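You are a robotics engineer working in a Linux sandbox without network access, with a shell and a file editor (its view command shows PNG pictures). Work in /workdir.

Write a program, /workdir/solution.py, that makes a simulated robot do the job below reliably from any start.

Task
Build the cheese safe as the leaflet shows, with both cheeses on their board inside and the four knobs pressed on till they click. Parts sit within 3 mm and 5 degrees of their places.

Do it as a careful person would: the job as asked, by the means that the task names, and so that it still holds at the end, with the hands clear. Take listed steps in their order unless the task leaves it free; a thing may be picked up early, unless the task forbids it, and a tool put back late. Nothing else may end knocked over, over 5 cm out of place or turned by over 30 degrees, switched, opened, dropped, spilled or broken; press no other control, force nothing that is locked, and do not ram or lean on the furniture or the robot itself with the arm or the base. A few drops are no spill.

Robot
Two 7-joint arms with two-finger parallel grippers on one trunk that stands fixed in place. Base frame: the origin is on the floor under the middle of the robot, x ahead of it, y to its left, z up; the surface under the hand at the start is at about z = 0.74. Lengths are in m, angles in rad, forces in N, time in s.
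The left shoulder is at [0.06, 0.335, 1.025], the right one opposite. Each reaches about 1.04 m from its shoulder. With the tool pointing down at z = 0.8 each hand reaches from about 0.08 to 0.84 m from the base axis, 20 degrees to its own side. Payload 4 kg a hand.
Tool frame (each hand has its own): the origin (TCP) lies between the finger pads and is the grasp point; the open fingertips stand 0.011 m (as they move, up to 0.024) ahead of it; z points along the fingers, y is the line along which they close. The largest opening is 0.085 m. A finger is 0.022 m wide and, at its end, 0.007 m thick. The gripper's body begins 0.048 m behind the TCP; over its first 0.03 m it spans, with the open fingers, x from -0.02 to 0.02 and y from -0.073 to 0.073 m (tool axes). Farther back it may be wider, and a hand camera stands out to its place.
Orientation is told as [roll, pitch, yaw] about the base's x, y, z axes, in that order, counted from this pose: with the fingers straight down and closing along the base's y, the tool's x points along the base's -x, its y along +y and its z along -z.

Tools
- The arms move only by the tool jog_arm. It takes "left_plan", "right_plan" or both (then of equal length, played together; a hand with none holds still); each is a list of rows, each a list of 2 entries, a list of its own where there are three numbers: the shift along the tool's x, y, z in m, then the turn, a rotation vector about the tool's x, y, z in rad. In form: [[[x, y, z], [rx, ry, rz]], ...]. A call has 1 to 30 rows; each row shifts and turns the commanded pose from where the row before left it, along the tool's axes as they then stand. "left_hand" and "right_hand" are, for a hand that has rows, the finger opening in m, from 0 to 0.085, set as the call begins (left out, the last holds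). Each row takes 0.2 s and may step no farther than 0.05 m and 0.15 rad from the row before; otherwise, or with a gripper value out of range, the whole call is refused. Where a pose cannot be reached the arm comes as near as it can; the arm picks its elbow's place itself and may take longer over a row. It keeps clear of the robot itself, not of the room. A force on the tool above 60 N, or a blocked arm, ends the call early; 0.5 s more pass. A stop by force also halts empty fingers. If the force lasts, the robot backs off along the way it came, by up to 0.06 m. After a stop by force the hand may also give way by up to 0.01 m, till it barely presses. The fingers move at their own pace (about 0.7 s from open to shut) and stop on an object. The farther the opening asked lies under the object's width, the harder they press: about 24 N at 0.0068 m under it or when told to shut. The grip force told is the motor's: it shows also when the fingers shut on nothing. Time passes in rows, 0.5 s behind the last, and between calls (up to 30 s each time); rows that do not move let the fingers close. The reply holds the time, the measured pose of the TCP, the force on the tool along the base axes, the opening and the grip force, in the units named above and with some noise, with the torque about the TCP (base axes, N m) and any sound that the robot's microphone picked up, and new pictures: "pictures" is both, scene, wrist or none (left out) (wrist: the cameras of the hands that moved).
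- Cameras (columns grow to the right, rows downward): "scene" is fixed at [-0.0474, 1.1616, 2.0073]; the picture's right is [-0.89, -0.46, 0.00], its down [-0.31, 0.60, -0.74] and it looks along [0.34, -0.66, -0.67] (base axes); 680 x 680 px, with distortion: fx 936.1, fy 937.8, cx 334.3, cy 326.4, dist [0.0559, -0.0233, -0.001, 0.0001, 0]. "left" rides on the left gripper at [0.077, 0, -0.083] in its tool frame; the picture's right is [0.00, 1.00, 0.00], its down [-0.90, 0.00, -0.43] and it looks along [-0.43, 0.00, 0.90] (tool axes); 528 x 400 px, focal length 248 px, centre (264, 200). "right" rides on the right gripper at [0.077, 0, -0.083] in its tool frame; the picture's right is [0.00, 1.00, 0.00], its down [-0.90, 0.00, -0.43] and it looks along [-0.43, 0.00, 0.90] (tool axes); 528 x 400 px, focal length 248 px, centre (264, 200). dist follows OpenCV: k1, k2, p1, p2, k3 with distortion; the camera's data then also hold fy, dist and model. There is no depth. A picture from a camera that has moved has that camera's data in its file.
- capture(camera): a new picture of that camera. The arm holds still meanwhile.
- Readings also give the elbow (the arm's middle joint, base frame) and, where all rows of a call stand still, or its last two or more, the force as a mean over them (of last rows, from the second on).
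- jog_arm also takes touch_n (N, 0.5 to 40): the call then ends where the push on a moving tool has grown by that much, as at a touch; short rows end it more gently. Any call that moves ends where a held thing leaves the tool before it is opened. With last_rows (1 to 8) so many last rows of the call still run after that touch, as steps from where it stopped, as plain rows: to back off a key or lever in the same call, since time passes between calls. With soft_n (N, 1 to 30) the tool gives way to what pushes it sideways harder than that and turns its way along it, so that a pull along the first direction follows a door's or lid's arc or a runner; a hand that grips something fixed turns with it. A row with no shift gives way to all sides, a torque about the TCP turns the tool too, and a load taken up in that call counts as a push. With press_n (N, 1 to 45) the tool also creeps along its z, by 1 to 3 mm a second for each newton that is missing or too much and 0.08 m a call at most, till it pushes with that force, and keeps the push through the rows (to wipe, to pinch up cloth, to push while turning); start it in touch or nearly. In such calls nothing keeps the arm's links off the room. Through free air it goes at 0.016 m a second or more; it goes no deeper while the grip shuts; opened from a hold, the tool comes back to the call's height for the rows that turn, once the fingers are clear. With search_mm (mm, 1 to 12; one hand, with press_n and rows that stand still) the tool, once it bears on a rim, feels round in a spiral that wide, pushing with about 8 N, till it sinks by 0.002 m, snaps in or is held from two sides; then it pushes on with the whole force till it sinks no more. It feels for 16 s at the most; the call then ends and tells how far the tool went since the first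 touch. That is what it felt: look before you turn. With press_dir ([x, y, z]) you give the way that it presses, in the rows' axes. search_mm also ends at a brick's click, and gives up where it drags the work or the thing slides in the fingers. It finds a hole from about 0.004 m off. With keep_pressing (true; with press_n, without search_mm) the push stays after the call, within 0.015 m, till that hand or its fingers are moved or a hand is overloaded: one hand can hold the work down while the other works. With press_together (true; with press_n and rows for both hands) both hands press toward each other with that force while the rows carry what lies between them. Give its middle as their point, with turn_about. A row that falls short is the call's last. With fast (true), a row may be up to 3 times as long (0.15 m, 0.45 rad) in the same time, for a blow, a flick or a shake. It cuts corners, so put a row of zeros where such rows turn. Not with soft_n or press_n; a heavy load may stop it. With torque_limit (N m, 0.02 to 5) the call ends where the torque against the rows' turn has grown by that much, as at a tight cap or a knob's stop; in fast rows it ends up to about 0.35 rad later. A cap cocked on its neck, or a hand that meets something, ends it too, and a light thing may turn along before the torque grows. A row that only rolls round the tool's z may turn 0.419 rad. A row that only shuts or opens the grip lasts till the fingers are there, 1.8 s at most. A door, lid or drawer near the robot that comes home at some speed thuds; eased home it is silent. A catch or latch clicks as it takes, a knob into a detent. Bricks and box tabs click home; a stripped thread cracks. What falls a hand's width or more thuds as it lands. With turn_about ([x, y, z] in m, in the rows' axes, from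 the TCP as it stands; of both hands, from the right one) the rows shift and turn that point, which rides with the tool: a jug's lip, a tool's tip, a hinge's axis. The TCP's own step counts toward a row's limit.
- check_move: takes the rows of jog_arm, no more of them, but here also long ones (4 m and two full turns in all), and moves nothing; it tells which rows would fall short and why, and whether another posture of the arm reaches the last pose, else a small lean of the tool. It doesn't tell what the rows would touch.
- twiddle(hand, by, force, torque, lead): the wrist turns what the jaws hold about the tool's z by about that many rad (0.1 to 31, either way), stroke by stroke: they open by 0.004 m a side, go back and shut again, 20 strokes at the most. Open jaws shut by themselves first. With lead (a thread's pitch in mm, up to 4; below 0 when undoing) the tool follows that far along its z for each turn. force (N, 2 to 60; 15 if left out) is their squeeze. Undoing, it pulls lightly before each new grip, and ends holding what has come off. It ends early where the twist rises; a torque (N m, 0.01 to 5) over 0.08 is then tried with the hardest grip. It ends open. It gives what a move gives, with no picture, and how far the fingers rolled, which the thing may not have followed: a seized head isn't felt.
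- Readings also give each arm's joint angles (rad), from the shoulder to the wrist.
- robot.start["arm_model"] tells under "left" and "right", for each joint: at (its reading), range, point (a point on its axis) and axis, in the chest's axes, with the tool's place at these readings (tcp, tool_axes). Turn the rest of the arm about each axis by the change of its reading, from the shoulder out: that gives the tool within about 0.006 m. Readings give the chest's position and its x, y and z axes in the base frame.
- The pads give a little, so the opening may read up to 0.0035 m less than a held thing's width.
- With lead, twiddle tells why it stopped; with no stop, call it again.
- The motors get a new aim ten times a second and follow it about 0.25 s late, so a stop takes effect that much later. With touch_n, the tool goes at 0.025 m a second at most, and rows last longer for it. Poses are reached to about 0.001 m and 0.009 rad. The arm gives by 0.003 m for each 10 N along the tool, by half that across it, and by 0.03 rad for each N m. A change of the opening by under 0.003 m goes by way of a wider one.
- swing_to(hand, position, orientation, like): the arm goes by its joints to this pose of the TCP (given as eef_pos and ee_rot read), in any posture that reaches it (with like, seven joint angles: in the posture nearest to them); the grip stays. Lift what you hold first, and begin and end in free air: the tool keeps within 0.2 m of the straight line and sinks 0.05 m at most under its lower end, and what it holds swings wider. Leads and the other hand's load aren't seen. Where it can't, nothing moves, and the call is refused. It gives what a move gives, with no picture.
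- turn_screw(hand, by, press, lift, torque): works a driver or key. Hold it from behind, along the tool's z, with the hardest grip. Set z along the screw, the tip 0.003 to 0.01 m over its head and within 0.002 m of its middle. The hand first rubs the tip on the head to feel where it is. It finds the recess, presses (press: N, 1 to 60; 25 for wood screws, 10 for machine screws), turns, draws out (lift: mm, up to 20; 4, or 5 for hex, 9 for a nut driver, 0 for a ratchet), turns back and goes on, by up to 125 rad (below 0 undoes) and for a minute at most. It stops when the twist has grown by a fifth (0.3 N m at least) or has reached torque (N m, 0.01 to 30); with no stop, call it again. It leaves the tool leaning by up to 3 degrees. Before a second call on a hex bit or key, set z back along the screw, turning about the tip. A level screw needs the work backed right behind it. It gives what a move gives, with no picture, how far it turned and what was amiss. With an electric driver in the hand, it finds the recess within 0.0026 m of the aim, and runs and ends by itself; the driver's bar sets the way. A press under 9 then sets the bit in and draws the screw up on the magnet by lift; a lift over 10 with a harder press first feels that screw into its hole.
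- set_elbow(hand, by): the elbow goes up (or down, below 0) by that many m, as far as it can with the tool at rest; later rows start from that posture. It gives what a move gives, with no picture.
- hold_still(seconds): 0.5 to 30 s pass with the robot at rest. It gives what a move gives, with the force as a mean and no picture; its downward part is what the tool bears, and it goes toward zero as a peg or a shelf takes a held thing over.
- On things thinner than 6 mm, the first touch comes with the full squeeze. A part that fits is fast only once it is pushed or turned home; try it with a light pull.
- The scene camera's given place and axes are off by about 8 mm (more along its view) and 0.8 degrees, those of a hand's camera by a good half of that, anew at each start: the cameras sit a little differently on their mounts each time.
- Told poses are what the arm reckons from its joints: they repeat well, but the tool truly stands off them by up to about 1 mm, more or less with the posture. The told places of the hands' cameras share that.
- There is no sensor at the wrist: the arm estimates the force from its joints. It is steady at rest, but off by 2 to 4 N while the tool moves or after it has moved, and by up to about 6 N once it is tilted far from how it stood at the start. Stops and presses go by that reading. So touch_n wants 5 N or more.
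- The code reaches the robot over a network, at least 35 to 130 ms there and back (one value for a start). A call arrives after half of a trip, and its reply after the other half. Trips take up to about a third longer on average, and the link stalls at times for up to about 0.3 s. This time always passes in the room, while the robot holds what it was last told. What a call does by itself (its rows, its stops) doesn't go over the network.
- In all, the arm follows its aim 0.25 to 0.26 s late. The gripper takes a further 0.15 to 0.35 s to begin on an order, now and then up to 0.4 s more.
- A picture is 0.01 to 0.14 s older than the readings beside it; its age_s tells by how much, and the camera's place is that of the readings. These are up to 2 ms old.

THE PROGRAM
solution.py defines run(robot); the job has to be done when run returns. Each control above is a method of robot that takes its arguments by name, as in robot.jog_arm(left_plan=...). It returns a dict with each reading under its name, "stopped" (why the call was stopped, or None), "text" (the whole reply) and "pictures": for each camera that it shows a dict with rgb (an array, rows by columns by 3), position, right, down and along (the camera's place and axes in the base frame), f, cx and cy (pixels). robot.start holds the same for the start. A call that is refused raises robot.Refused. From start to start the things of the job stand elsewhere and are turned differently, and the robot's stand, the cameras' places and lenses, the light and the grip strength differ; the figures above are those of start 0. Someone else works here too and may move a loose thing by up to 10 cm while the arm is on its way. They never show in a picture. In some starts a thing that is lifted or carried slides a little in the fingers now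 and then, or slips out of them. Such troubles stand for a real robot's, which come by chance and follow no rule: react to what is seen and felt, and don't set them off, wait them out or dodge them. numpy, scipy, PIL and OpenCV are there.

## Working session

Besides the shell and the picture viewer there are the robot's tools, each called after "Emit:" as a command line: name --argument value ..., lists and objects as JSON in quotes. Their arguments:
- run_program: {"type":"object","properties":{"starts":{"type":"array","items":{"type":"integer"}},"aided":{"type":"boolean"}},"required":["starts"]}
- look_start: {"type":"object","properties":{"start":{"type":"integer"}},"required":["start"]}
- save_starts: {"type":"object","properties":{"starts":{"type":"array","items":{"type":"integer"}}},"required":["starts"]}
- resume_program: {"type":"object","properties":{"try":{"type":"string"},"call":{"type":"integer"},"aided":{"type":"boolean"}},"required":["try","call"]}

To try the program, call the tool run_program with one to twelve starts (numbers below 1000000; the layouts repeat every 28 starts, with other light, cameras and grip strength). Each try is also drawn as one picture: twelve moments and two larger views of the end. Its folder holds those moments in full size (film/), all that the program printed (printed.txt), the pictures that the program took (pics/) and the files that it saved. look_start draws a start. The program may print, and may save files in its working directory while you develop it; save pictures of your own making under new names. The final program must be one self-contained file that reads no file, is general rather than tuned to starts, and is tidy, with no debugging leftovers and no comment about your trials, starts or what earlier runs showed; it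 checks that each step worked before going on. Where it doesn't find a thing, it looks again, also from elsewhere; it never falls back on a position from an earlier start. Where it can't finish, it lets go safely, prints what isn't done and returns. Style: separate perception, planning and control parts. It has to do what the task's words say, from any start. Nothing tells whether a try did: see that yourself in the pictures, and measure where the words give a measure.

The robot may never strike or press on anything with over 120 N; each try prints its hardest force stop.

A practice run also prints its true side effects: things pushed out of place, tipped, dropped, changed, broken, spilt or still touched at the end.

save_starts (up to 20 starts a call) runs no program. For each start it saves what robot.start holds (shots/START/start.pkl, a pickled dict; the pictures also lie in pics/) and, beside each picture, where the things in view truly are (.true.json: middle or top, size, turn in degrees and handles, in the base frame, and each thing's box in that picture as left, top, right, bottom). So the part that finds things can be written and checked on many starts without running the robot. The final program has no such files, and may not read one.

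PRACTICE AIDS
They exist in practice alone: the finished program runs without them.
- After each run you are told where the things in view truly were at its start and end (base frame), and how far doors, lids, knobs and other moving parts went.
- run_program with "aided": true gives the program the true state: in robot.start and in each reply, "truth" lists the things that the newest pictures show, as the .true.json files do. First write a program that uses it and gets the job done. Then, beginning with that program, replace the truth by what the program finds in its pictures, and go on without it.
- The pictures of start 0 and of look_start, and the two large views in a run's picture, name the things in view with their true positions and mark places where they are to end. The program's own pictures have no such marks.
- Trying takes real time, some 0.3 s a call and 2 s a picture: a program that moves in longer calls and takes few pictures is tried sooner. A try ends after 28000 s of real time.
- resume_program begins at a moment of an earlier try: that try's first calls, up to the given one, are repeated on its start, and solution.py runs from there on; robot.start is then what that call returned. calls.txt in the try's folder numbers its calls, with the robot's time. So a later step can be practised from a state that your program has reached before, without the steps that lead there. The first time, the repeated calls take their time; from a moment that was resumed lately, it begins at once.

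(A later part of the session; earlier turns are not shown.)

View /workdir/dev/a.png

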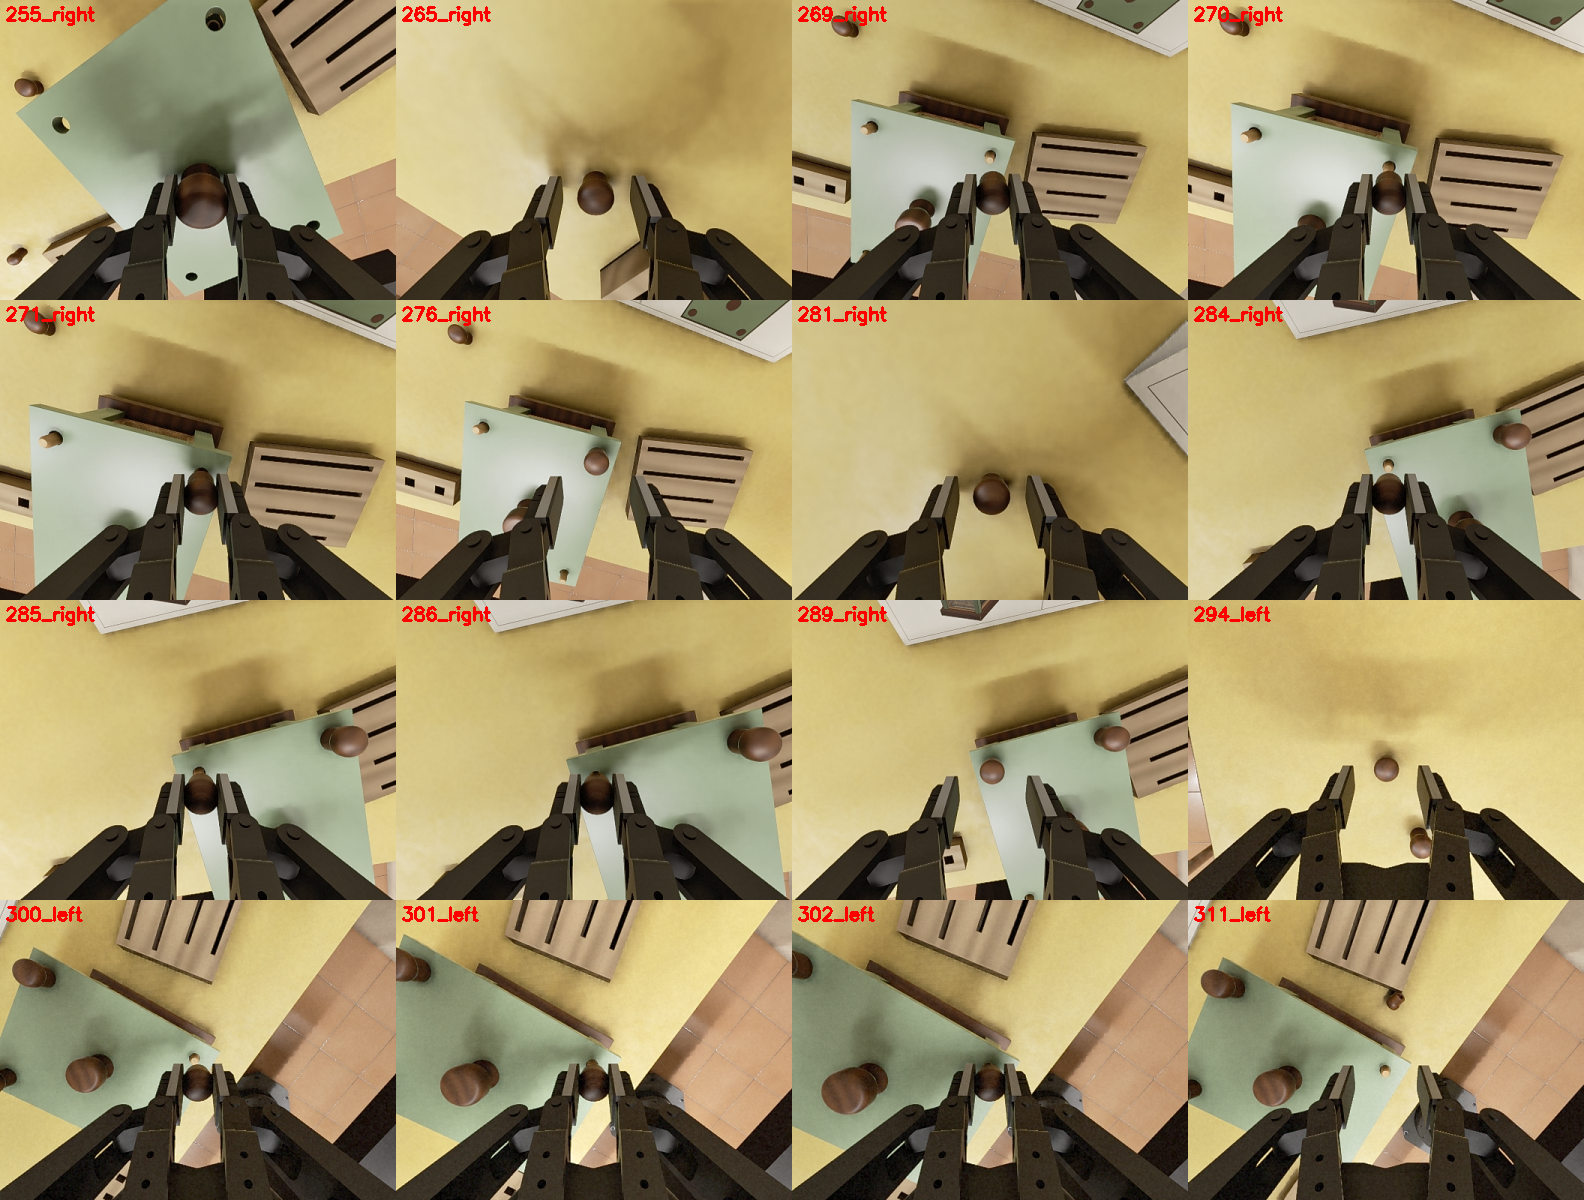

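```bash
cd /workdir; ls runs | tail -15; ls runs/040_start269; cat runs/040_start269/printed.txt; ls runs/040_start269/pics | wc -l
```

```text
039_start255
039_start256
039_start257
040_start258
040_start259
040_start260
040_start261
040_start262
040_start263
040_start264
040_start265
040_start266
040_start267
040_start268
040_start269
calls.txt
film
film.png
pics
printed.txt
solution.py
the knob needs a closer look; looking again
the base isn't where it was; looking again
the knob needs a closer look; looking again
the knob needs a closer look; looking again
the base isn't where it was; looking again
the knob needs a closer look; looking again
no knob can be brought to its place; looking again
the knob needs a closer look; looking again
the cheese safe is built
494
```

```bash
cd /workdir; cat dev/src/60_job.py
```

```text
# ======================================================================================
# The job
# ======================================================================================

class Worker:
    """Both arms at the bench: getting about, and finding things."""

    SURVEYS = ((((0.62, 0.06, 1.12), 0, 25), ((0.66, 0.02, 1.04), -90, 10),
                ((0.62, -0.04, 1.02), 90, 10), ((0.56, -0.12, 1.02), -140, 0)),
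               (((0.56, 0.22, 1.06), -20, 15), ((0.68, -0.1, 1.04), 10, 20),
                ((0.5, 0.05, 1.04), 140, 0), ((0.46, -0.05, 1.04), -60, 5)))

    def __init__(self, robot):
        self.arms = [Arm(robot, "left"), Arm(robot, "right")]
        self.arm, self.helper = self.arms
        self.bench = Bench()
        self.planner = Planner(self.bench)
        self.load = None
        self.watched = None

    @property
    def free_air(self):
        """The height from which on a hand may swing."""
        return self.bench.height + (0.33 if self.load else 0.25)

    def rise(self, arm, height):
        if height - arm.aim[2, 3] > 5 * MM:
            arm.lift(height - arm.aim[2, 3], rest=0)

    def park(self, arm):
        place = hand_pose((0.36, arm.outward * 0.56, 1.08), arm.outward * 0.6)
        if gap(arm.tool, place)[0] > 0.02:
            self.rise(arm, self.bench.height + 0.25)
            arm.swing(place)

    def use(self, arm):
        """Makes room for one arm by parking the other."""
        if self.watched:
            self.park(self.helper)
        self.arm, self.helper = self.arms if arm is self.arms[0] else self.arms[::-1]
        self.watched = None
        self.park(self.helper)

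    def carry(self):
        """Brings the model of the held thing along with the hand, if it is still there."""
        if self.load:
            thing, hold, grip, _ = self.load
            thing.pose = self.arm.tool @ hold
            if not self.arm.holds(grip.width):
                self.load = None
                thing.pose = shifted(thing.pose, (self.bench.height - thing.skin[:, 2].min()) * Z)
                raise Mishap(f"the {thing.name} fell out of the fingers", thing)

    def move(self, *path, **options):
        """Follows a path on which nothing should be met."""
        arrived = self.arm.follow(*path, **options)
        self.carry()
        if not arrived:
            raise Mishap(f"the {self.arm.side} arm was stopped on its way")

    def cross(self, end, opening=None, look=False):
        """Goes over all things till the hand is above a pose; gives the rest of the way down."""
        arm = self.arm
        spread = round(opening or arm.opening, 3)
        route = self.planner.route(arm.linkage, arm.angles, arm.aim, end, spread, self.load)
        if route is None or not self.load and abs(arm.angles[2]) > 0.35:
            if gateway := self.planner.gateway(arm.linkage, end, self.free_air, spread, self.load):
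                self.rise(arm, self.free_air)
                self.carry()
                arm.swing(gateway[0])
                route = gateway[1]
        if route is None:
            raise Mishap(f"there is no way for the {arm.side} arm")
        self.move(*route[0], opening=opening, pace=0.026 if self.load else 0.048, look=look)
        return route[1]

    def travel(self, end, opening=None):
        """Goes over all things to a pose, feeling its way down, and looks from there."""
        self.move(*self.cross(end, opening), touch_n=12, look=True)

    def overview(self, survey):
        """Pictures of the whole table, from both hands."""
        views = []
        for arm, middle in zip(self.arms, (0.15, -0.3)):
            self.use(arm)
            self.rise(arm, self.free_air)
            for (x, y, z), heading, pitch in survey:
                arm.swing(hand_pose((x, middle + arm.outward * y, z), arm.outward * heading * DEG, pitch * DEG))
                views.append(arm.look())
        return views

    def survey(self, study):
        """Has a method of the bench study the whole table, from more sides if it misses something."""
        views = []
        for survey in self.SURVEYS:
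            views += self.overview(survey)
            missing = study(views)
            if not missing:
                return
        raise Mishap("not found: " + ", ".join(missing))

    def look_round(self, thing, spot):
        """Studies the table round a spot from several sides."""
        views = []
        for arm, lookout in self.planner.lookouts(self.arms, thing, spot):
            with suppress(Mishap):
                self.use(arm)
                self.travel(lookout, 0.085)
                views.append(arm.view)
        if views:
            self.bench.review(views, 0.15)

    def comb(self, thing):
        """Searches the whole table for a thing: from above, where it was glimpsed, and in the nooks."""
        with suppress(Mishap):
            self.survey(self.bench.review)
        for spot in [point for point, _ in thing.glimpses[-1:]] + self.planner.nooks():
            if thing.astray:
                self.look_round(thing, spot)
        if thing.astray:
            raise Mishap(f"the {thing.name} is nowhere to be found")

    def search(self, thing):
        """Looks for a thing that has been moved or dropped: from round about, and else all over the table.

        What is found from afar is looked at again from nearby.
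        """
        spots = []
        while len(spots) < 4 and all(np.linalg.norm((thing.centre - spot)[:2]) > 0.05 for spot in spots):
            spots.append(thing.centre)
            thing.astray, thing.mirages = True, ()
            self.look_round(thing, thing.centre)
            if thing.astray:
                thing.mirages = spots[1:]
                self.comb(thing)

    def see(self, thing):
        """Updates a thing, and what it stands in, from the last view, in which it has to be about where it was."""
        if thing.holder:
            self.see(thing.holder)
        found = self.bench.track(thing, [self.arm.view])
        if found.bad:
            raise Mishap(f"the {thing.name} isn't where it was", thing)
        thing.astray = False
        return found

    def watch(self, seat):
        """Has the other arm look at a seat from the side."""
        if seat.carrier and not self.watched:
            point = apply(seat.goal, PARTS[seat.name].centre) + 0.75 * seat.hover * Z
            for post in self.planner.watchposts(self.helper, self.arm, point)[:5]:
                with suppress(Mishap):
                    self.helper.swing(post)
                    self.watched = seat.carrier
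                    return

    def views(self):
        """The last view, and one from the arm that watches, made to agree with it on where the carrier stands."""
        if self.watched:
            side = self.helper.look()
            found = self.bench.discord(self.watched, side)
            if found.good:
                side.told = inverse(found.change) @ side.told
                return [self.arm.view, side]
        return [self.arm.view]


class Handler(Worker):
    """Takes things up and puts them into seats."""

    def reach(self, pick):
        """Brings the open fingers round a thing."""
        arm, thing, grip = pick.arm, pick.thing, pick.grip
        way = lane(thing.pose @ grip.onset)

        def grasp(rise=0.0):
            return arm.linkage.eased(shifted(thing.pose @ grip.onset, rise * way))

        def check(close):
            planned = grasp()
            self.see(thing)
            if thing.shape is POST and not close:
                self.bench.face_grooves(thing, [arm.view])
            if thing.shape is CHEESE and close and not (thing.fallen or thing.fumbles):
                self.bench.face_top(thing, arm.view)
            if np.greater(gap(planned, grasp()), ((4 if close else 12) * MM, 20 * DEG)).any():
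                raise Mishap(f"the {thing.name} stands otherwise than was thought")

        above = np.max((thing.skin - (thing.pose @ grip.pads)[:3, 3]) @ way) + 35 * MM
        self.use(arm)
        self.travel(grasp(above), grip.opening)
        check(close=False)
        arm.follow(grasp(above - 20 * MM), rest=0)
        if arm.follow(grasp(), touch_n=10, look=True):
            check(close=True)
            if gap(arm.tool, grasp())[0] > 1.5 * MM:
                arm.follow(arm.corrected(grasp()))
        elif not thing.fallen or gap(arm.tool, grasp())[0] > 4 * MM:
            arm.follow(shifted(arm.aim, above * way))
            raise Mishap(f"the hand met something at the {thing.name}", thing)
        else:
            arm.follow(shifted(arm.aim, 1.5 * MM * way))

    def gripped(self, pick):
        """The load of a hand that has just shut: the pads have centred the thing and turned it square to them."""
        error = along_pads(inverse(pick.arm.tool) @ pick.thing.pose @ pick.grip.tool)
        return Load(pick.thing, error @ inverse(pick.grip.tool), pick.grip, pick.thing.pose)

    def take(self, pick):
        """Grips a thing and draws it out of its place."""
        arm, thing, grip = pick.arm, pick.thing, pick.grip
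        self.reach(pick)
        if grip.outward:
            arm.follow(arm.aim @ pose(13 * MM * Z), touch_n=5, rest=3)
            arm.follow(arm.aim @ pose(1.2 * MM * Z))
            for opening in (3.5 * MM, 0.3 * MM, -3 * MM):
                arm.follow(opening=grip.width + opening, rest=4)
        if thing.shape is CHEESE:
            arm.grip_gently(grip.width)
        else:
            arm.shut()
        if not arm.holds(grip.width):
            self.give_up(pick, f"the fingers missed the {thing.name}")
        load, low = self.gripped(pick), arm.tool
        arm.follow(arm.linkage.eased(shifted(arm.aim, Planner.DRAW * lane(arm.aim))), pace=0.008, rest=2)
        if not arm.holds(grip.width):
            self.give_up(pick, f"the {thing.name} slipped out")
        if gap(arm.tool, low)[0] < Planner.DRAW / 2:
            arm.follow(low, touch_n=8)
            self.give_up(pick, f"the {thing.name} can't be drawn out")
        thing.holder, thing.fumbles, thing.glimpses, self.load = None, 0, (), load

    def give_up(self, pick, reason):
        """Draws the fingers off a thing that they have failed to take; other grips are favoured from then on."""
        pick.grip.cost += 0.3
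        pick.thing.fumbles += 1
        pick.arm.open(pick.grip.opening)
        pick.arm.follow(pick.arm.linkage.eased(shifted(pick.arm.aim, 0.05 * lane(pick.arm.aim))))
        raise Mishap(reason, pick.thing)

    def see_load(self):
        """Measures how the thing sits in the hand."""
        self.carry()
        thing, _, grip, _ = self.load
        pads = self.arm.tool @ pads_in_tool(grip.width)
        if self.bench.track_held(thing, self.views(), pads, rolls=thing.shape is KNOB or grip.outward).bad:
            raise Mishap(f"the {thing.name} isn't to be made out in the hand")
        self.load = self.load._replace(hold=inverse(self.arm.tool) @ thing.pose)

    def hand_over(self, plan):
        """Passes the held thing to the other hand."""
        giver, taker, thing = self.arm, plan.arm, plan.thing
        self.travel(plan.meeting @ inverse(self.load.hold))
        self.see_load()
        self.move(plan.meeting @ inverse(self.load.hold), pace=0.01)
        taker.swing(thing.pose @ plan.grip.tool @ pose(-Planner.REACH_IN * Z))
        for back in (65 * MM, 0):
            target = thing.pose @ plan.grip.tool @ pose(-back * Z)
            arrived = taker.follow(target, opening=plan.grip.opening, touch_n=7, look=True)
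            if (found := self.bench.discord(thing, taker.view)).good:
                thing.pose = found.change @ thing.pose
        if arrived:
            taker.shut()
        if not (arrived and taker.holds(plan.grip.width)):
            taker.open(plan.grip.opening)
            taker.follow(taker.aim @ pose(-Planner.REACH_IN * Z))
            raise Mishap(f"the {thing.name} couldn't be handed over")
        self.load = self.gripped(plan)._replace(origin=self.load.origin)
        giver.open(plan.giver.grip.opening)
        giver.follow(giver.aim @ pose(-Planner.REACH_IN * Z), pace=0.015)
        self.use(taker)

    def above(self, plan, rise, skew):
        """The tool's pose for the held thing that far above its goal, turned by skew about the end that is in view."""
        tool = shifted(plan.seat.spun(plan.spin) @ inverse(self.load.hold), rise * Z)
        return turned(tool, skew * Z, apply(tool, 0.05 * X))

    def see_seat(self, seat):
        if seat.carrier:
            self.see(seat.carrier)
        for guide in seat.guides:
            self.bench.track_guide(guide.part, guide.drawn, self.arm.view)

    def line_up(self, plan, skew):
        """Brings the held thing down to just above the mouth of its seat, measuring both on the way."""
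        arm, seat, skin = self.arm, plan.seat, plan.thing.shape.skin
        for rise in (seat.hover, seat.depth + 3 * MM):
            target = self.above(plan, rise, skew)
            sink = plan.thing.skin[:, 2].min() - apply(target @ self.load.hold, skin)[:, 2].min()
            self.move(arm.linkage.eased(shifted(target, max(sink, 0) * Z)), target, touch_n=8, look=True)
            if seat.name != "roof":
                self.see_seat(seat)
            self.see_load()
        target, foot = self.above(plan, seat.depth + 3 * MM, skew), apply(self.load.hold, skin[skin[:, 2] < 5 * MM])
        for _ in range(3):
            astray = np.linalg.norm((apply(arm.tool, foot) - apply(target, foot))[:, :2], axis=1).max()
            if astray < 0.8 * MM and gap(arm.tool, target)[1] < 0.012:
                break
            arm.follow(between(arm.aim, arm.corrected(target), 0.7))

    def still_up(self, seat):
        """How far the held thing is above its goal."""
        self.carry()
        return self.load.thing.centre[2] - apply(seat.goal, self.load.thing.shape.centre)[2]

    def push(self, seat, force):
        """Lowers the held thing till it bears; tells how far it then is above its goal."""
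        self.arm.follow(shifted(self.arm.aim, -(self.still_up(seat) + 6 * MM) * Z), touch_n=force, rest=2)
        return self.still_up(seat)

    def enter_grooves(self):
        """Lowers a panel a little way, and checks that no corner has caught on a post and swung it in the fingers."""
        hold = self.load.hold
        free = self.arm.follow(shifted(self.arm.aim, -12 * MM * Z), touch_n=7, look=True)
        self.see_load()
        if not free or gap(hold, self.load.hold)[1] > 0.03:
            raise Mishap(f"the {self.load.thing.name} caught on a post")

    def lower(self, plan):
        """Lowers the held thing into its seat, till it is felt to be all the way in."""
        arm, seat, heard = self.arm, plan.seat, len(self.arm.sounds)
        if seat.name == "cheese":
            arm.follow(shifted(arm.aim, -self.still_up(seat) * Z), touch_n=6)
        elif not seat.carrier:
            arm.follow(shifted(arm.aim, (self.bench.height - arm.aim[2, 3]) * Z), pace=0.004, touch_n=6)
        elif seat.name == "knob":
            for force in (7, 10, 14):
                if "snap" not in arm.sounds[heard:] and (force < 14 or self.still_up(seat) < 6 * MM):
                    self.push(seat, force)
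        else:
            grooved = seat.guides and "panel" in seat.name
            if grooved:
                self.enter_grooves()
            if self.push(seat, 7) > max(seat.depth / 2, 3 * MM) and not grooved:
                arm.press(12, search_mm=4)
            if self.still_up(seat) > 3 * MM:
                self.push(seat, 10)
        short = self.still_up(seat) > np.clip(seat.depth / 2, 3.5 * MM, 7 * MM) and "snap" not in arm.sounds[heard:]
        if short and not self.looks_seated(plan):
            raise Mishap(f"the {seat.name} doesn't go in")

    def looks_seated(self, plan):
        """Whether the views show the held thing in its seat rather than where the hand has it, as after a slide."""
        self.arm.look()
        views, places = self.views(), (plan.seat.spun(plan.spin), plan.thing.pose)
        seated, held = (self.bench.support_at(plan.thing, place, views) for place in places)
        return seated > max(held + 0.05, LIKELY)

    def try_seat(self, plan, skew):
        """Carries the held thing over its seat and puts it in; tells whether the grip still allows that."""
        seat = plan.seat
        self.cross(self.above(plan, seat.hover, skew), look=True)
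        if skew or "panel" in seat.name:
            self.watch(seat)
        self.carry()
        if seat.name != "roof":
            self.see_seat(seat)
        self.see_load()
        slid = np.greater(gap(self.load.actual.pads, plan.grip.pads), (3 * MM, 3 * DEG)).any()
        if slid and not self.planner.allows(plan, self.load.actual):
            return False
        self.line_up(plan, skew)
        self.lower(plan)
        return True

    def insert(self, plan):
        """Brings the held thing into a seat and lets go of it."""
        thing, seat = plan.thing, plan.seat
        self.use(plan.arm)
        for skew in (0, 0.008, -0.008):
            try:
                if not self.try_seat(plan, skew):
                    break
                thing.pose, thing.holder, seat.part = seat.spun(plan.spin), seat.carrier, thing
                thing.fallen = thing.astray = tilt_of(thing.pose) > 0.2
                return self.let_go(plan)
            except Mishap as mishap:
                if not self.load:
                    raise
                print(f"{mishap}; trying again")
                self.arm.lift(max(seat.hover - self.still_up(seat), 5 * MM), pace=0.01)
                self.carry()
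                if seat.carrier and seat.carrier.astray:
                    self.arm.lift(0.06, look=True)
                    self.carry()
                    self.bench.relocate(seat.carrier, [self.arm.view], 0.13)
                    seat.carrier.astray = False
        raise Mishap(f"the {seat.name} can't be put in")

    def let_go(self, pick):
        """Opens the fingers, draws them off the thing and looks at it."""
        self.arm.open(pick.grip.opening)
        self.load = None
        self.arm.lift(pick.thing.skin[:, 2].max() - self.arm.tool[2, 3] + 58 * MM, look=True)

    def put_away(self):
        """Puts the held thing into its rack or on the table, or at least sets it down without a fall."""
        thing, _, grip, _ = self.load
        with suppress(Mishap):
            if plan := self.planner.stowage(self.arm, self.load):
                self.insert(plan)
        thing.astray = True
        if self.load:
            self.arm.lift(self.bench.height - thing.skin[:, 2].min(), touch_n=6)
            self.carry()
            self.let_go(Pick(0, self.arm, thing, grip))

    def bring(self, plan):
        """Carries a transfer through; the hands are empty afterwards, come what may."""
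        thing = plan.thing
        thing.haunts = thing.haunt, replace(thing, pose=plan.seat.spun(plan.spin), holder=plan.seat.carrier).haunt
        try:
            self.take(plan.giver or plan)
            plan.seat.part = None
            if plan.giver:
                self.hand_over(plan)
            self.insert(plan)
        finally:
            if self.load:
                self.put_away()

    def poke(self, pick, shift):
        """Pushes or drags a thing over the table with shut fingers, and finds it again."""
        arm, thing, way = pick.arm, pick.thing, unit(shift)
        self.reach(pick)
        thing.fumbles, start = 0, arm.tool
        if pick.grip.outward:
            arm.follow(shifted(arm.aim, -20 * MM * Z), touch_n=5, rest=2)
            arm.press(9, arm.linkage.eased(shifted(arm.aim, shift + 10 * MM * way)), pace=0.004, rest=1)
        else:
            arm.follow(arm.linkage.eased(shifted(arm.aim, shift + 10 * MM * way)), touch_n=7)
        thing.pose = shifted(thing.pose, (arm.tool - start)[:3, 3] * (X + Y) - 10 * MM * way)
        arm.follow(shifted(arm.aim, 2 * MM * (Z - way)), arm.linkage.eased(shifted(arm.aim, 0.07 * Z)))
        self.search(thing)

    def slide(self, carrier, shift):
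        """Slides the base or a rack over the table by a part that sits in it."""
        back, plans = inverse(carrier.pose), []
        for part in self.bench.family(carrier)[1:]:
            if part.shape.symmetry:
                there = Seat(part.name, carrier, back @ shifted(part.pose, shift))
                plans.append(self.planner.transfer(self.arms, [part], there, HANDLING[part.name].grips, 0))
        plan = min(filter(None, plans), key=lambda plan: plan.cost, default=None)
        if plan is None:
            raise Mishap(f"the {carrier.name} can't be shifted")
        self.reach(plan)
        self.arm.shut()
        way, goal = unit(shift), carrier.pose[:3, 3] + shift
        for _ in range(3):
            rest = (goal - carrier.pose[:3, 3]) @ way
            if rest > 1.5 * MM:
                self.arm.follow(shifted(self.arm.aim, rest * way), pace=0.005, look=True)
                self.bench.move(carrier, pose(rest * way))
                self.bench.track(carrier, [self.arm.view], lead=0)
        self.arm.follow(shifted(self.arm.aim, -3 * MM * way))
        self.let_go(plan)
        self.see(plan.thing)


class Builder(Handler):
    """Takes the leaflet's steps one by one, looking before and after each."""

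    TRIES = 14

    def __init__(self, robot):
        super().__init__(robot)
        self.seats = []
        self.homes = {}

    @property
    def open_seats(self):
        return [seat for seat in self.seats if not seat.done]

    def next_seat(self):
        """The first open seat, unless a part has fallen on its way to a later one."""
        fallen = {part.name for part in self.bench.named(*PARTS) if part.fallen}
        return first(seat for seat in self.open_seats if seat.tries and seat.name in fallen) or self.open_seats[0]

    def loose_parts(self, name):
        return [thing for thing in self.bench.named(name) if all(seat.part is not thing for seat in self.seats)]

    def bring_nearer(self, base):
        """Slides the base nearer, by the board in it, if the arms can't reach all seats; tells whether it did."""
        shift = self.planner.base_shift(self.arms, base, self.open_seats) if self.seats[0].done else 0 * X
        if shift.any():
            self.slide(base, shift)
        return shift.any()

    def shove(self, carrier, shift):
        """Slides the base or a rack out of the way; a rack is to go back later."""
        if carrier.shape is not BASE:
            self.homes.setdefault(carrier, carrier.centre)
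        self.slide(carrier, shift)

    def make_room(self, part):
        """Moves a neighbour away from a part, as far as that undoes nothing but a bare post; tells whether it did."""
        guides = [guide for seat in self.seats if seat.part for guide in seat.guides]
        bare = [seat.part for seat in self.seats if seat.name == "post" and seat not in guides]
        for other in self.planner.neighbours(part):
            if other.name in PARTS:
                free = other in bare or not other.holder
                if free and (plan := self.planner.removal(self.arms, other, part.centre)):
                    self.bring(plan)
                    self.take_stock()
                    return True
            elif len(self.bench.family(other)) > 1 and part not in self.bench.stack(other):
                if (shift := self.planner.retreat(other, part.centre)).any():
                    self.shove(other, shift)
                    return True
        return False

    def clear_way(self, seat, parts):
        """Slides a rack aside, pushes one of some parts into the open, or makes room round it; tells whether it did."""
        racks = [rack for rack in self.bench.named("post rack", "panel rack") if len(self.bench.family(rack)) > 1]
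        loose = [part for part in parts if not part.holder]
        if clearing := self.planner.way_clearing(self.arms, parts, seat, racks):
            self.shove(*clearing)
        elif poke := first(self.planner.poke(self.arms, part) for part in loose):
            self.poke(*poke)
        else:
            return any(map(self.make_room, loose))
        return True

    def tidy(self):
        """Slides the racks back that have been moved aside by more than a little."""
        while self.homes:
            rack, home = self.homes.popitem()
            if np.linalg.norm(home - rack.centre) > 0.045:
                self.slide(rack, (home - rack.centre) * (X + Y))

    def choose(self, seat):
        """Plans the next move for a seat: with the part that is in it already, a fallen one, or any loose one.

        A part that has fallen on or beside the base is got out before others are put round it.
        """
        def rescue(things):
            return first(self.planner.rescue(self.arms, thing, seat) for thing in things)

        for _ in range(6):
            parts = [seat.part] if seat.part else self.loose_parts(seat.name)
            fallen, standing = [part for part in parts if part.fallen], [part for part in parts if not part.fallen]
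            close = [part for part in fallen if seat.carrier in self.planner.neighbours(part)]
            if poke := first(self.planner.poke(self.arms, part) for part in fallen if part.fumbles >= 2):
                self.poke(*poke)
            elif plan := rescue(fallen):
                return plan
            elif close and self.clear_way(seat, close):
                continue
            elif plan := self.planner.transfer(self.arms, standing, seat, HANDLING[seat.name].grips):
                return plan
            elif self.bring_nearer(seat.carrier):
                continue
            elif plan := rescue(standing):
                return plan
            elif not self.clear_way(seat, parts):
                raise Mishap(f"no {seat.name} can be brought to its place", max(parts, key=lambda part: part.fallen))
        raise Mishap(f"the way to a {seat.name} is still barred")

    def clicked(self, seat, sounds):
        """Whether a knob is fast, by what was heard; a pop that isn't its own puts the other knobs in doubt."""
        fast = seat.clicked
        for sound in sounds:
            if sound == "pop" and not fast:
                for other in self.seats:
                    other.done &= other.name != "knob"
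            fast = {"snap": True, "pop": False}.get(sound, fast)
        return fast

    def fill(self, seat):
        """Brings a part into a seat, or a step nearer to it, and checks how it sits.

        A post that has been lying is looked at from all sides, as its grooves may have been hidden.
        """
        if seat.tries == 1:
            self.tidy()
        if seat is self.seats[1]:
            self.bring_nearer(seat.carrier)
        plan = self.choose(seat)
        if plan.seat.name == "roof" and plan.seat is seat and not seat.part:
            self.use(plan.arm)
            self.travel(shifted(seat.spun(plan.spin) @ plan.grip.tool, 24 * MM * Z), plan.grip.opening)
            self.see_seat(seat)
        plan.arm.sounds.clear()
        unsure = plan.thing.shape is POST and plan.thing.fallen
        try:
            self.bring(plan)
        finally:
            seat.clicked = seat.name == "knob" and self.clicked(seat, plan.arm.sounds)
        found = self.bench.track(plan.thing, self.views())
        if plan.thing.shape is POST:
            self.bench.face_grooves(plan.thing, [self.arm.view])
        seen = found.good and found.support > (0.5 if seat.name == "cheese" else 0.6)
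        if unsure or not (seen and plan.seat.holds(plan.thing)):
            raise Mishap(f"the {seat.name} needs a closer look", plan.thing)
        if plan.seat is seat:
            if seat.name == "knob" and not seat.clicked:
                raise Mishap("the knob didn't click")
            seat.done = True

    def take_stock(self):
        """Notes which seats hold their parts, after things have been found anew.

        Where a part has been put in again and again, and still seems a little off, the pictures are trusted less.
        """
        for seat in self.seats:
            if seat.done and seat.holds(seat.part, 5 * MM, 6 * DEG):
                continue
            if seat.part and not seat.taken_by(seat.part):
                seat.part, seat.clicked = None, False
            for part in self.loose_parts(seat.name):
                if not seat.part and seat.taken_by(part):
                    seat.part = part
            if seat.part:
                seat.part.holder, seat.part.fallen = seat.carrier, False
            fast, leeway = seat.clicked or seat.name != "knob", np.interp(seat.tries, (1, 4), (3.5, 5)) * MM
            seat.done = bool(seat.part and seat.holds(seat.part, leeway, 6 * DEG) and fast)

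    def build(self):
        self.survey(self.bench.discover)
        self.seats = leaflet_seats(self.bench.named("base")[0])
        while self.open_seats:
            seat = self.next_seat()
            seat.tries += 1
            if seat.tries > self.TRIES:
                raise Mishap(f"giving up on a {seat.name}")
            try:
                self.fill(seat)
            except Mishap as mishap:
                print(f"{mishap}; looking again")
                for thing in self.bench.things:
                    if thing.astray:
                        self.search(thing)
                if seat.tries % 4 == 0:
                    self.survey(self.bench.review)
                self.take_stock()


def run(robot):
    builder = Builder(robot)
    try:
        builder.build()
    except Exception as trouble:
        print(f"stopping: {trouble}")
    for arm in (builder.helper, builder.arm):
        with suppress(Mishap):
            builder.park(arm)
    left = [seat.name for seat in builder.open_seats] if builder.seats else list(PARTS)
    print("not in place: " + ", ".join(left) if left else "the cheese safe is built")
```

```bash
cd /workdir; cat runs/040_start269/calls.txt | sed -n 280,580p | cut -c1-110 | awk 'NR%1==0' | head -150
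```

```text
280 825.7 s jog_arm
281 838.1 s swing_to
282 839.5 s jog_arm
283 842.8 s jog_arm
284 857.5 s jog_arm
285 859.1 s jog_arm
286 860.5 s jog_arm
287 864.2 s swing_to
288 865.6 s jog_arm
289 868.9 s jog_arm
290 874.6 s jog_arm
291 875.8 s jog_arm
292 877.1 s jog_arm
293 889.5 s swing_to
294 890.9 s jog_arm
295 894.2 s jog_arm
296 921.0 s jog_arm
297 922.0 s jog_arm
298 923.3 s jog_arm
299 925.4 s jog_arm
300 928.3 s jog_arm
301 932.5 s jog_arm
302 933.7 s jog_arm
303 936.2 s jog_arm
304 937.6 s jog_arm
305 938.9 s jog_arm
306 941.4 s swing_to
307 943.0 s jog_arm
308 944.0 s jog_arm
309 947.2 s jog_arm
310 948.2 s jog_arm
311 953.9 s jog_arm
312 954.9 s jog_arm
313 967.9 s swing_to
314 969.1 s jog_arm
315 970.2 s jog_arm
316 990.7 s swing_to
317 995.0 s jog_arm
318 1006.5 s jog_arm
319 1007.3 s jog_arm
320 1009.2 s jog_arm
321 1011.7 s jog_arm
322 1013.5 s jog_arm
323 1020.2 s jog_arm
324 1022.6 s jog_arm
325 1025.0 s jog_arm
326 1026.9 s jog_arm
327 1028.3 s jog_arm
328 1029.3 s jog_arm
329 1031.0 s jog_arm
330 1033.3 s jog_arm
331 1034.7 s jog_arm
332 1038.2 s jog_arm
333 1042.7 s swing_to
334 1047.3 s jog_arm
335 1058.8 s jog_arm
336 1059.6 s jog_arm
337 1061.5 s jog_arm
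338 1062.6 s jog_arm
339 1066.6 s jog_arm
340 1068.0 s jog_arm
341 1072.7 s jog_arm
342 1074.4 s jog_arm
343 1075.9 s jog_arm
344 1079.7 s swing_to
345 1081.1 s jog_arm
346 1084.3 s jog_arm
347 1090.0 s jog_arm
348 1091.8 s jog_arm
349 1093.3 s jog_arm
350 1105.7 s swing_to
351 1107.0 s jog_arm
352 1110.3 s jog_arm
353 1132.2 s jog_arm
354 1138.5 s jog_arm
355 1139.5 s jog_arm
356 1141.2 s jog_arm
357 1143.5 s jog_arm
358 1145.3 s jog_arm
359 1152.0 s jog_arm
360 1152.8 s jog_arm
361 1158.1 s jog_arm
362 1159.6 s jog_arm
363 1160.7 s jog_arm
364 1161.9 s jog_arm
365 1164.0 s jog_arm
366 1165.4 s jog_arm
367 1167.9 s jog_arm
368 1173.5 s swing_to
369 1175.3 s jog_arm
370 1177.6 s jog_arm
371 1181.2 s jog_arm
372 1182.5 s jog_arm
373 1183.8 s jog_arm
374 1192.4 s swing_to
375 1197.7 s jog_arm
376 1204.5 s jog_arm
377 1208.1 s jog_arm
378 1209.8 s jog_arm
379 1226.6 s jog_arm
380 1235.4 s swing_to
381 1241.1 s jog_arm
382 1252.8 s jog_arm
383 1253.8 s jog_arm
384 1255.5 s jog_arm
385 1257.9 s jog_arm
386 1259.8 s jog_arm
387 1261.8 s jog_arm
388 1263.9 s jog_arm
389 1265.4 s jog_arm
390 1266.6 s jog_arm
391 1267.6 s jog_arm
392 1269.2 s jog_arm
393 1271.2 s jog_arm
394 1272.6 s jog_arm
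395 1275.1 s jog_arm
396 1282.0 s swing_to
397 1284.2 s jog_arm
398 1286.4 s jog_arm
399 1290.1 s jog_arm
400 1291.3 s jog_arm
401 1292.6 s jog_arm
402 1301.2 s swing_to
403 1305.7 s jog_arm
404 1312.5 s jog_arm
405 1316.2 s jog_arm
406 1317.9 s jog_arm
407 1336.6 s jog_arm
408 1345.4 s swing_to
409 1349.6 s jog_arm
410 1355.6 s jog_arm
411 1356.8 s jog_arm
412 1359.0 s jog_arm
413 1362.0 s jog_arm
414 1366.2 s jog_arm
415 1367.5 s jog_arm
416 1370.8 s jog_arm
417 1372.2 s jog_arm
418 1373.6 s jog_arm
419 1375.8 s swing_to
420 1377.5 s jog_arm
421 1378.5 s jog_arm
422 1381.7 s jog_arm
423 1382.7 s jog_arm
424 1388.4 s jog_arm
425 1389.4 s jog_arm
426 1402.4 s swing_to
427 1403.6 s jog_arm
428 1404.6 s jog_arm
429 1426.9 s jog_arm
```

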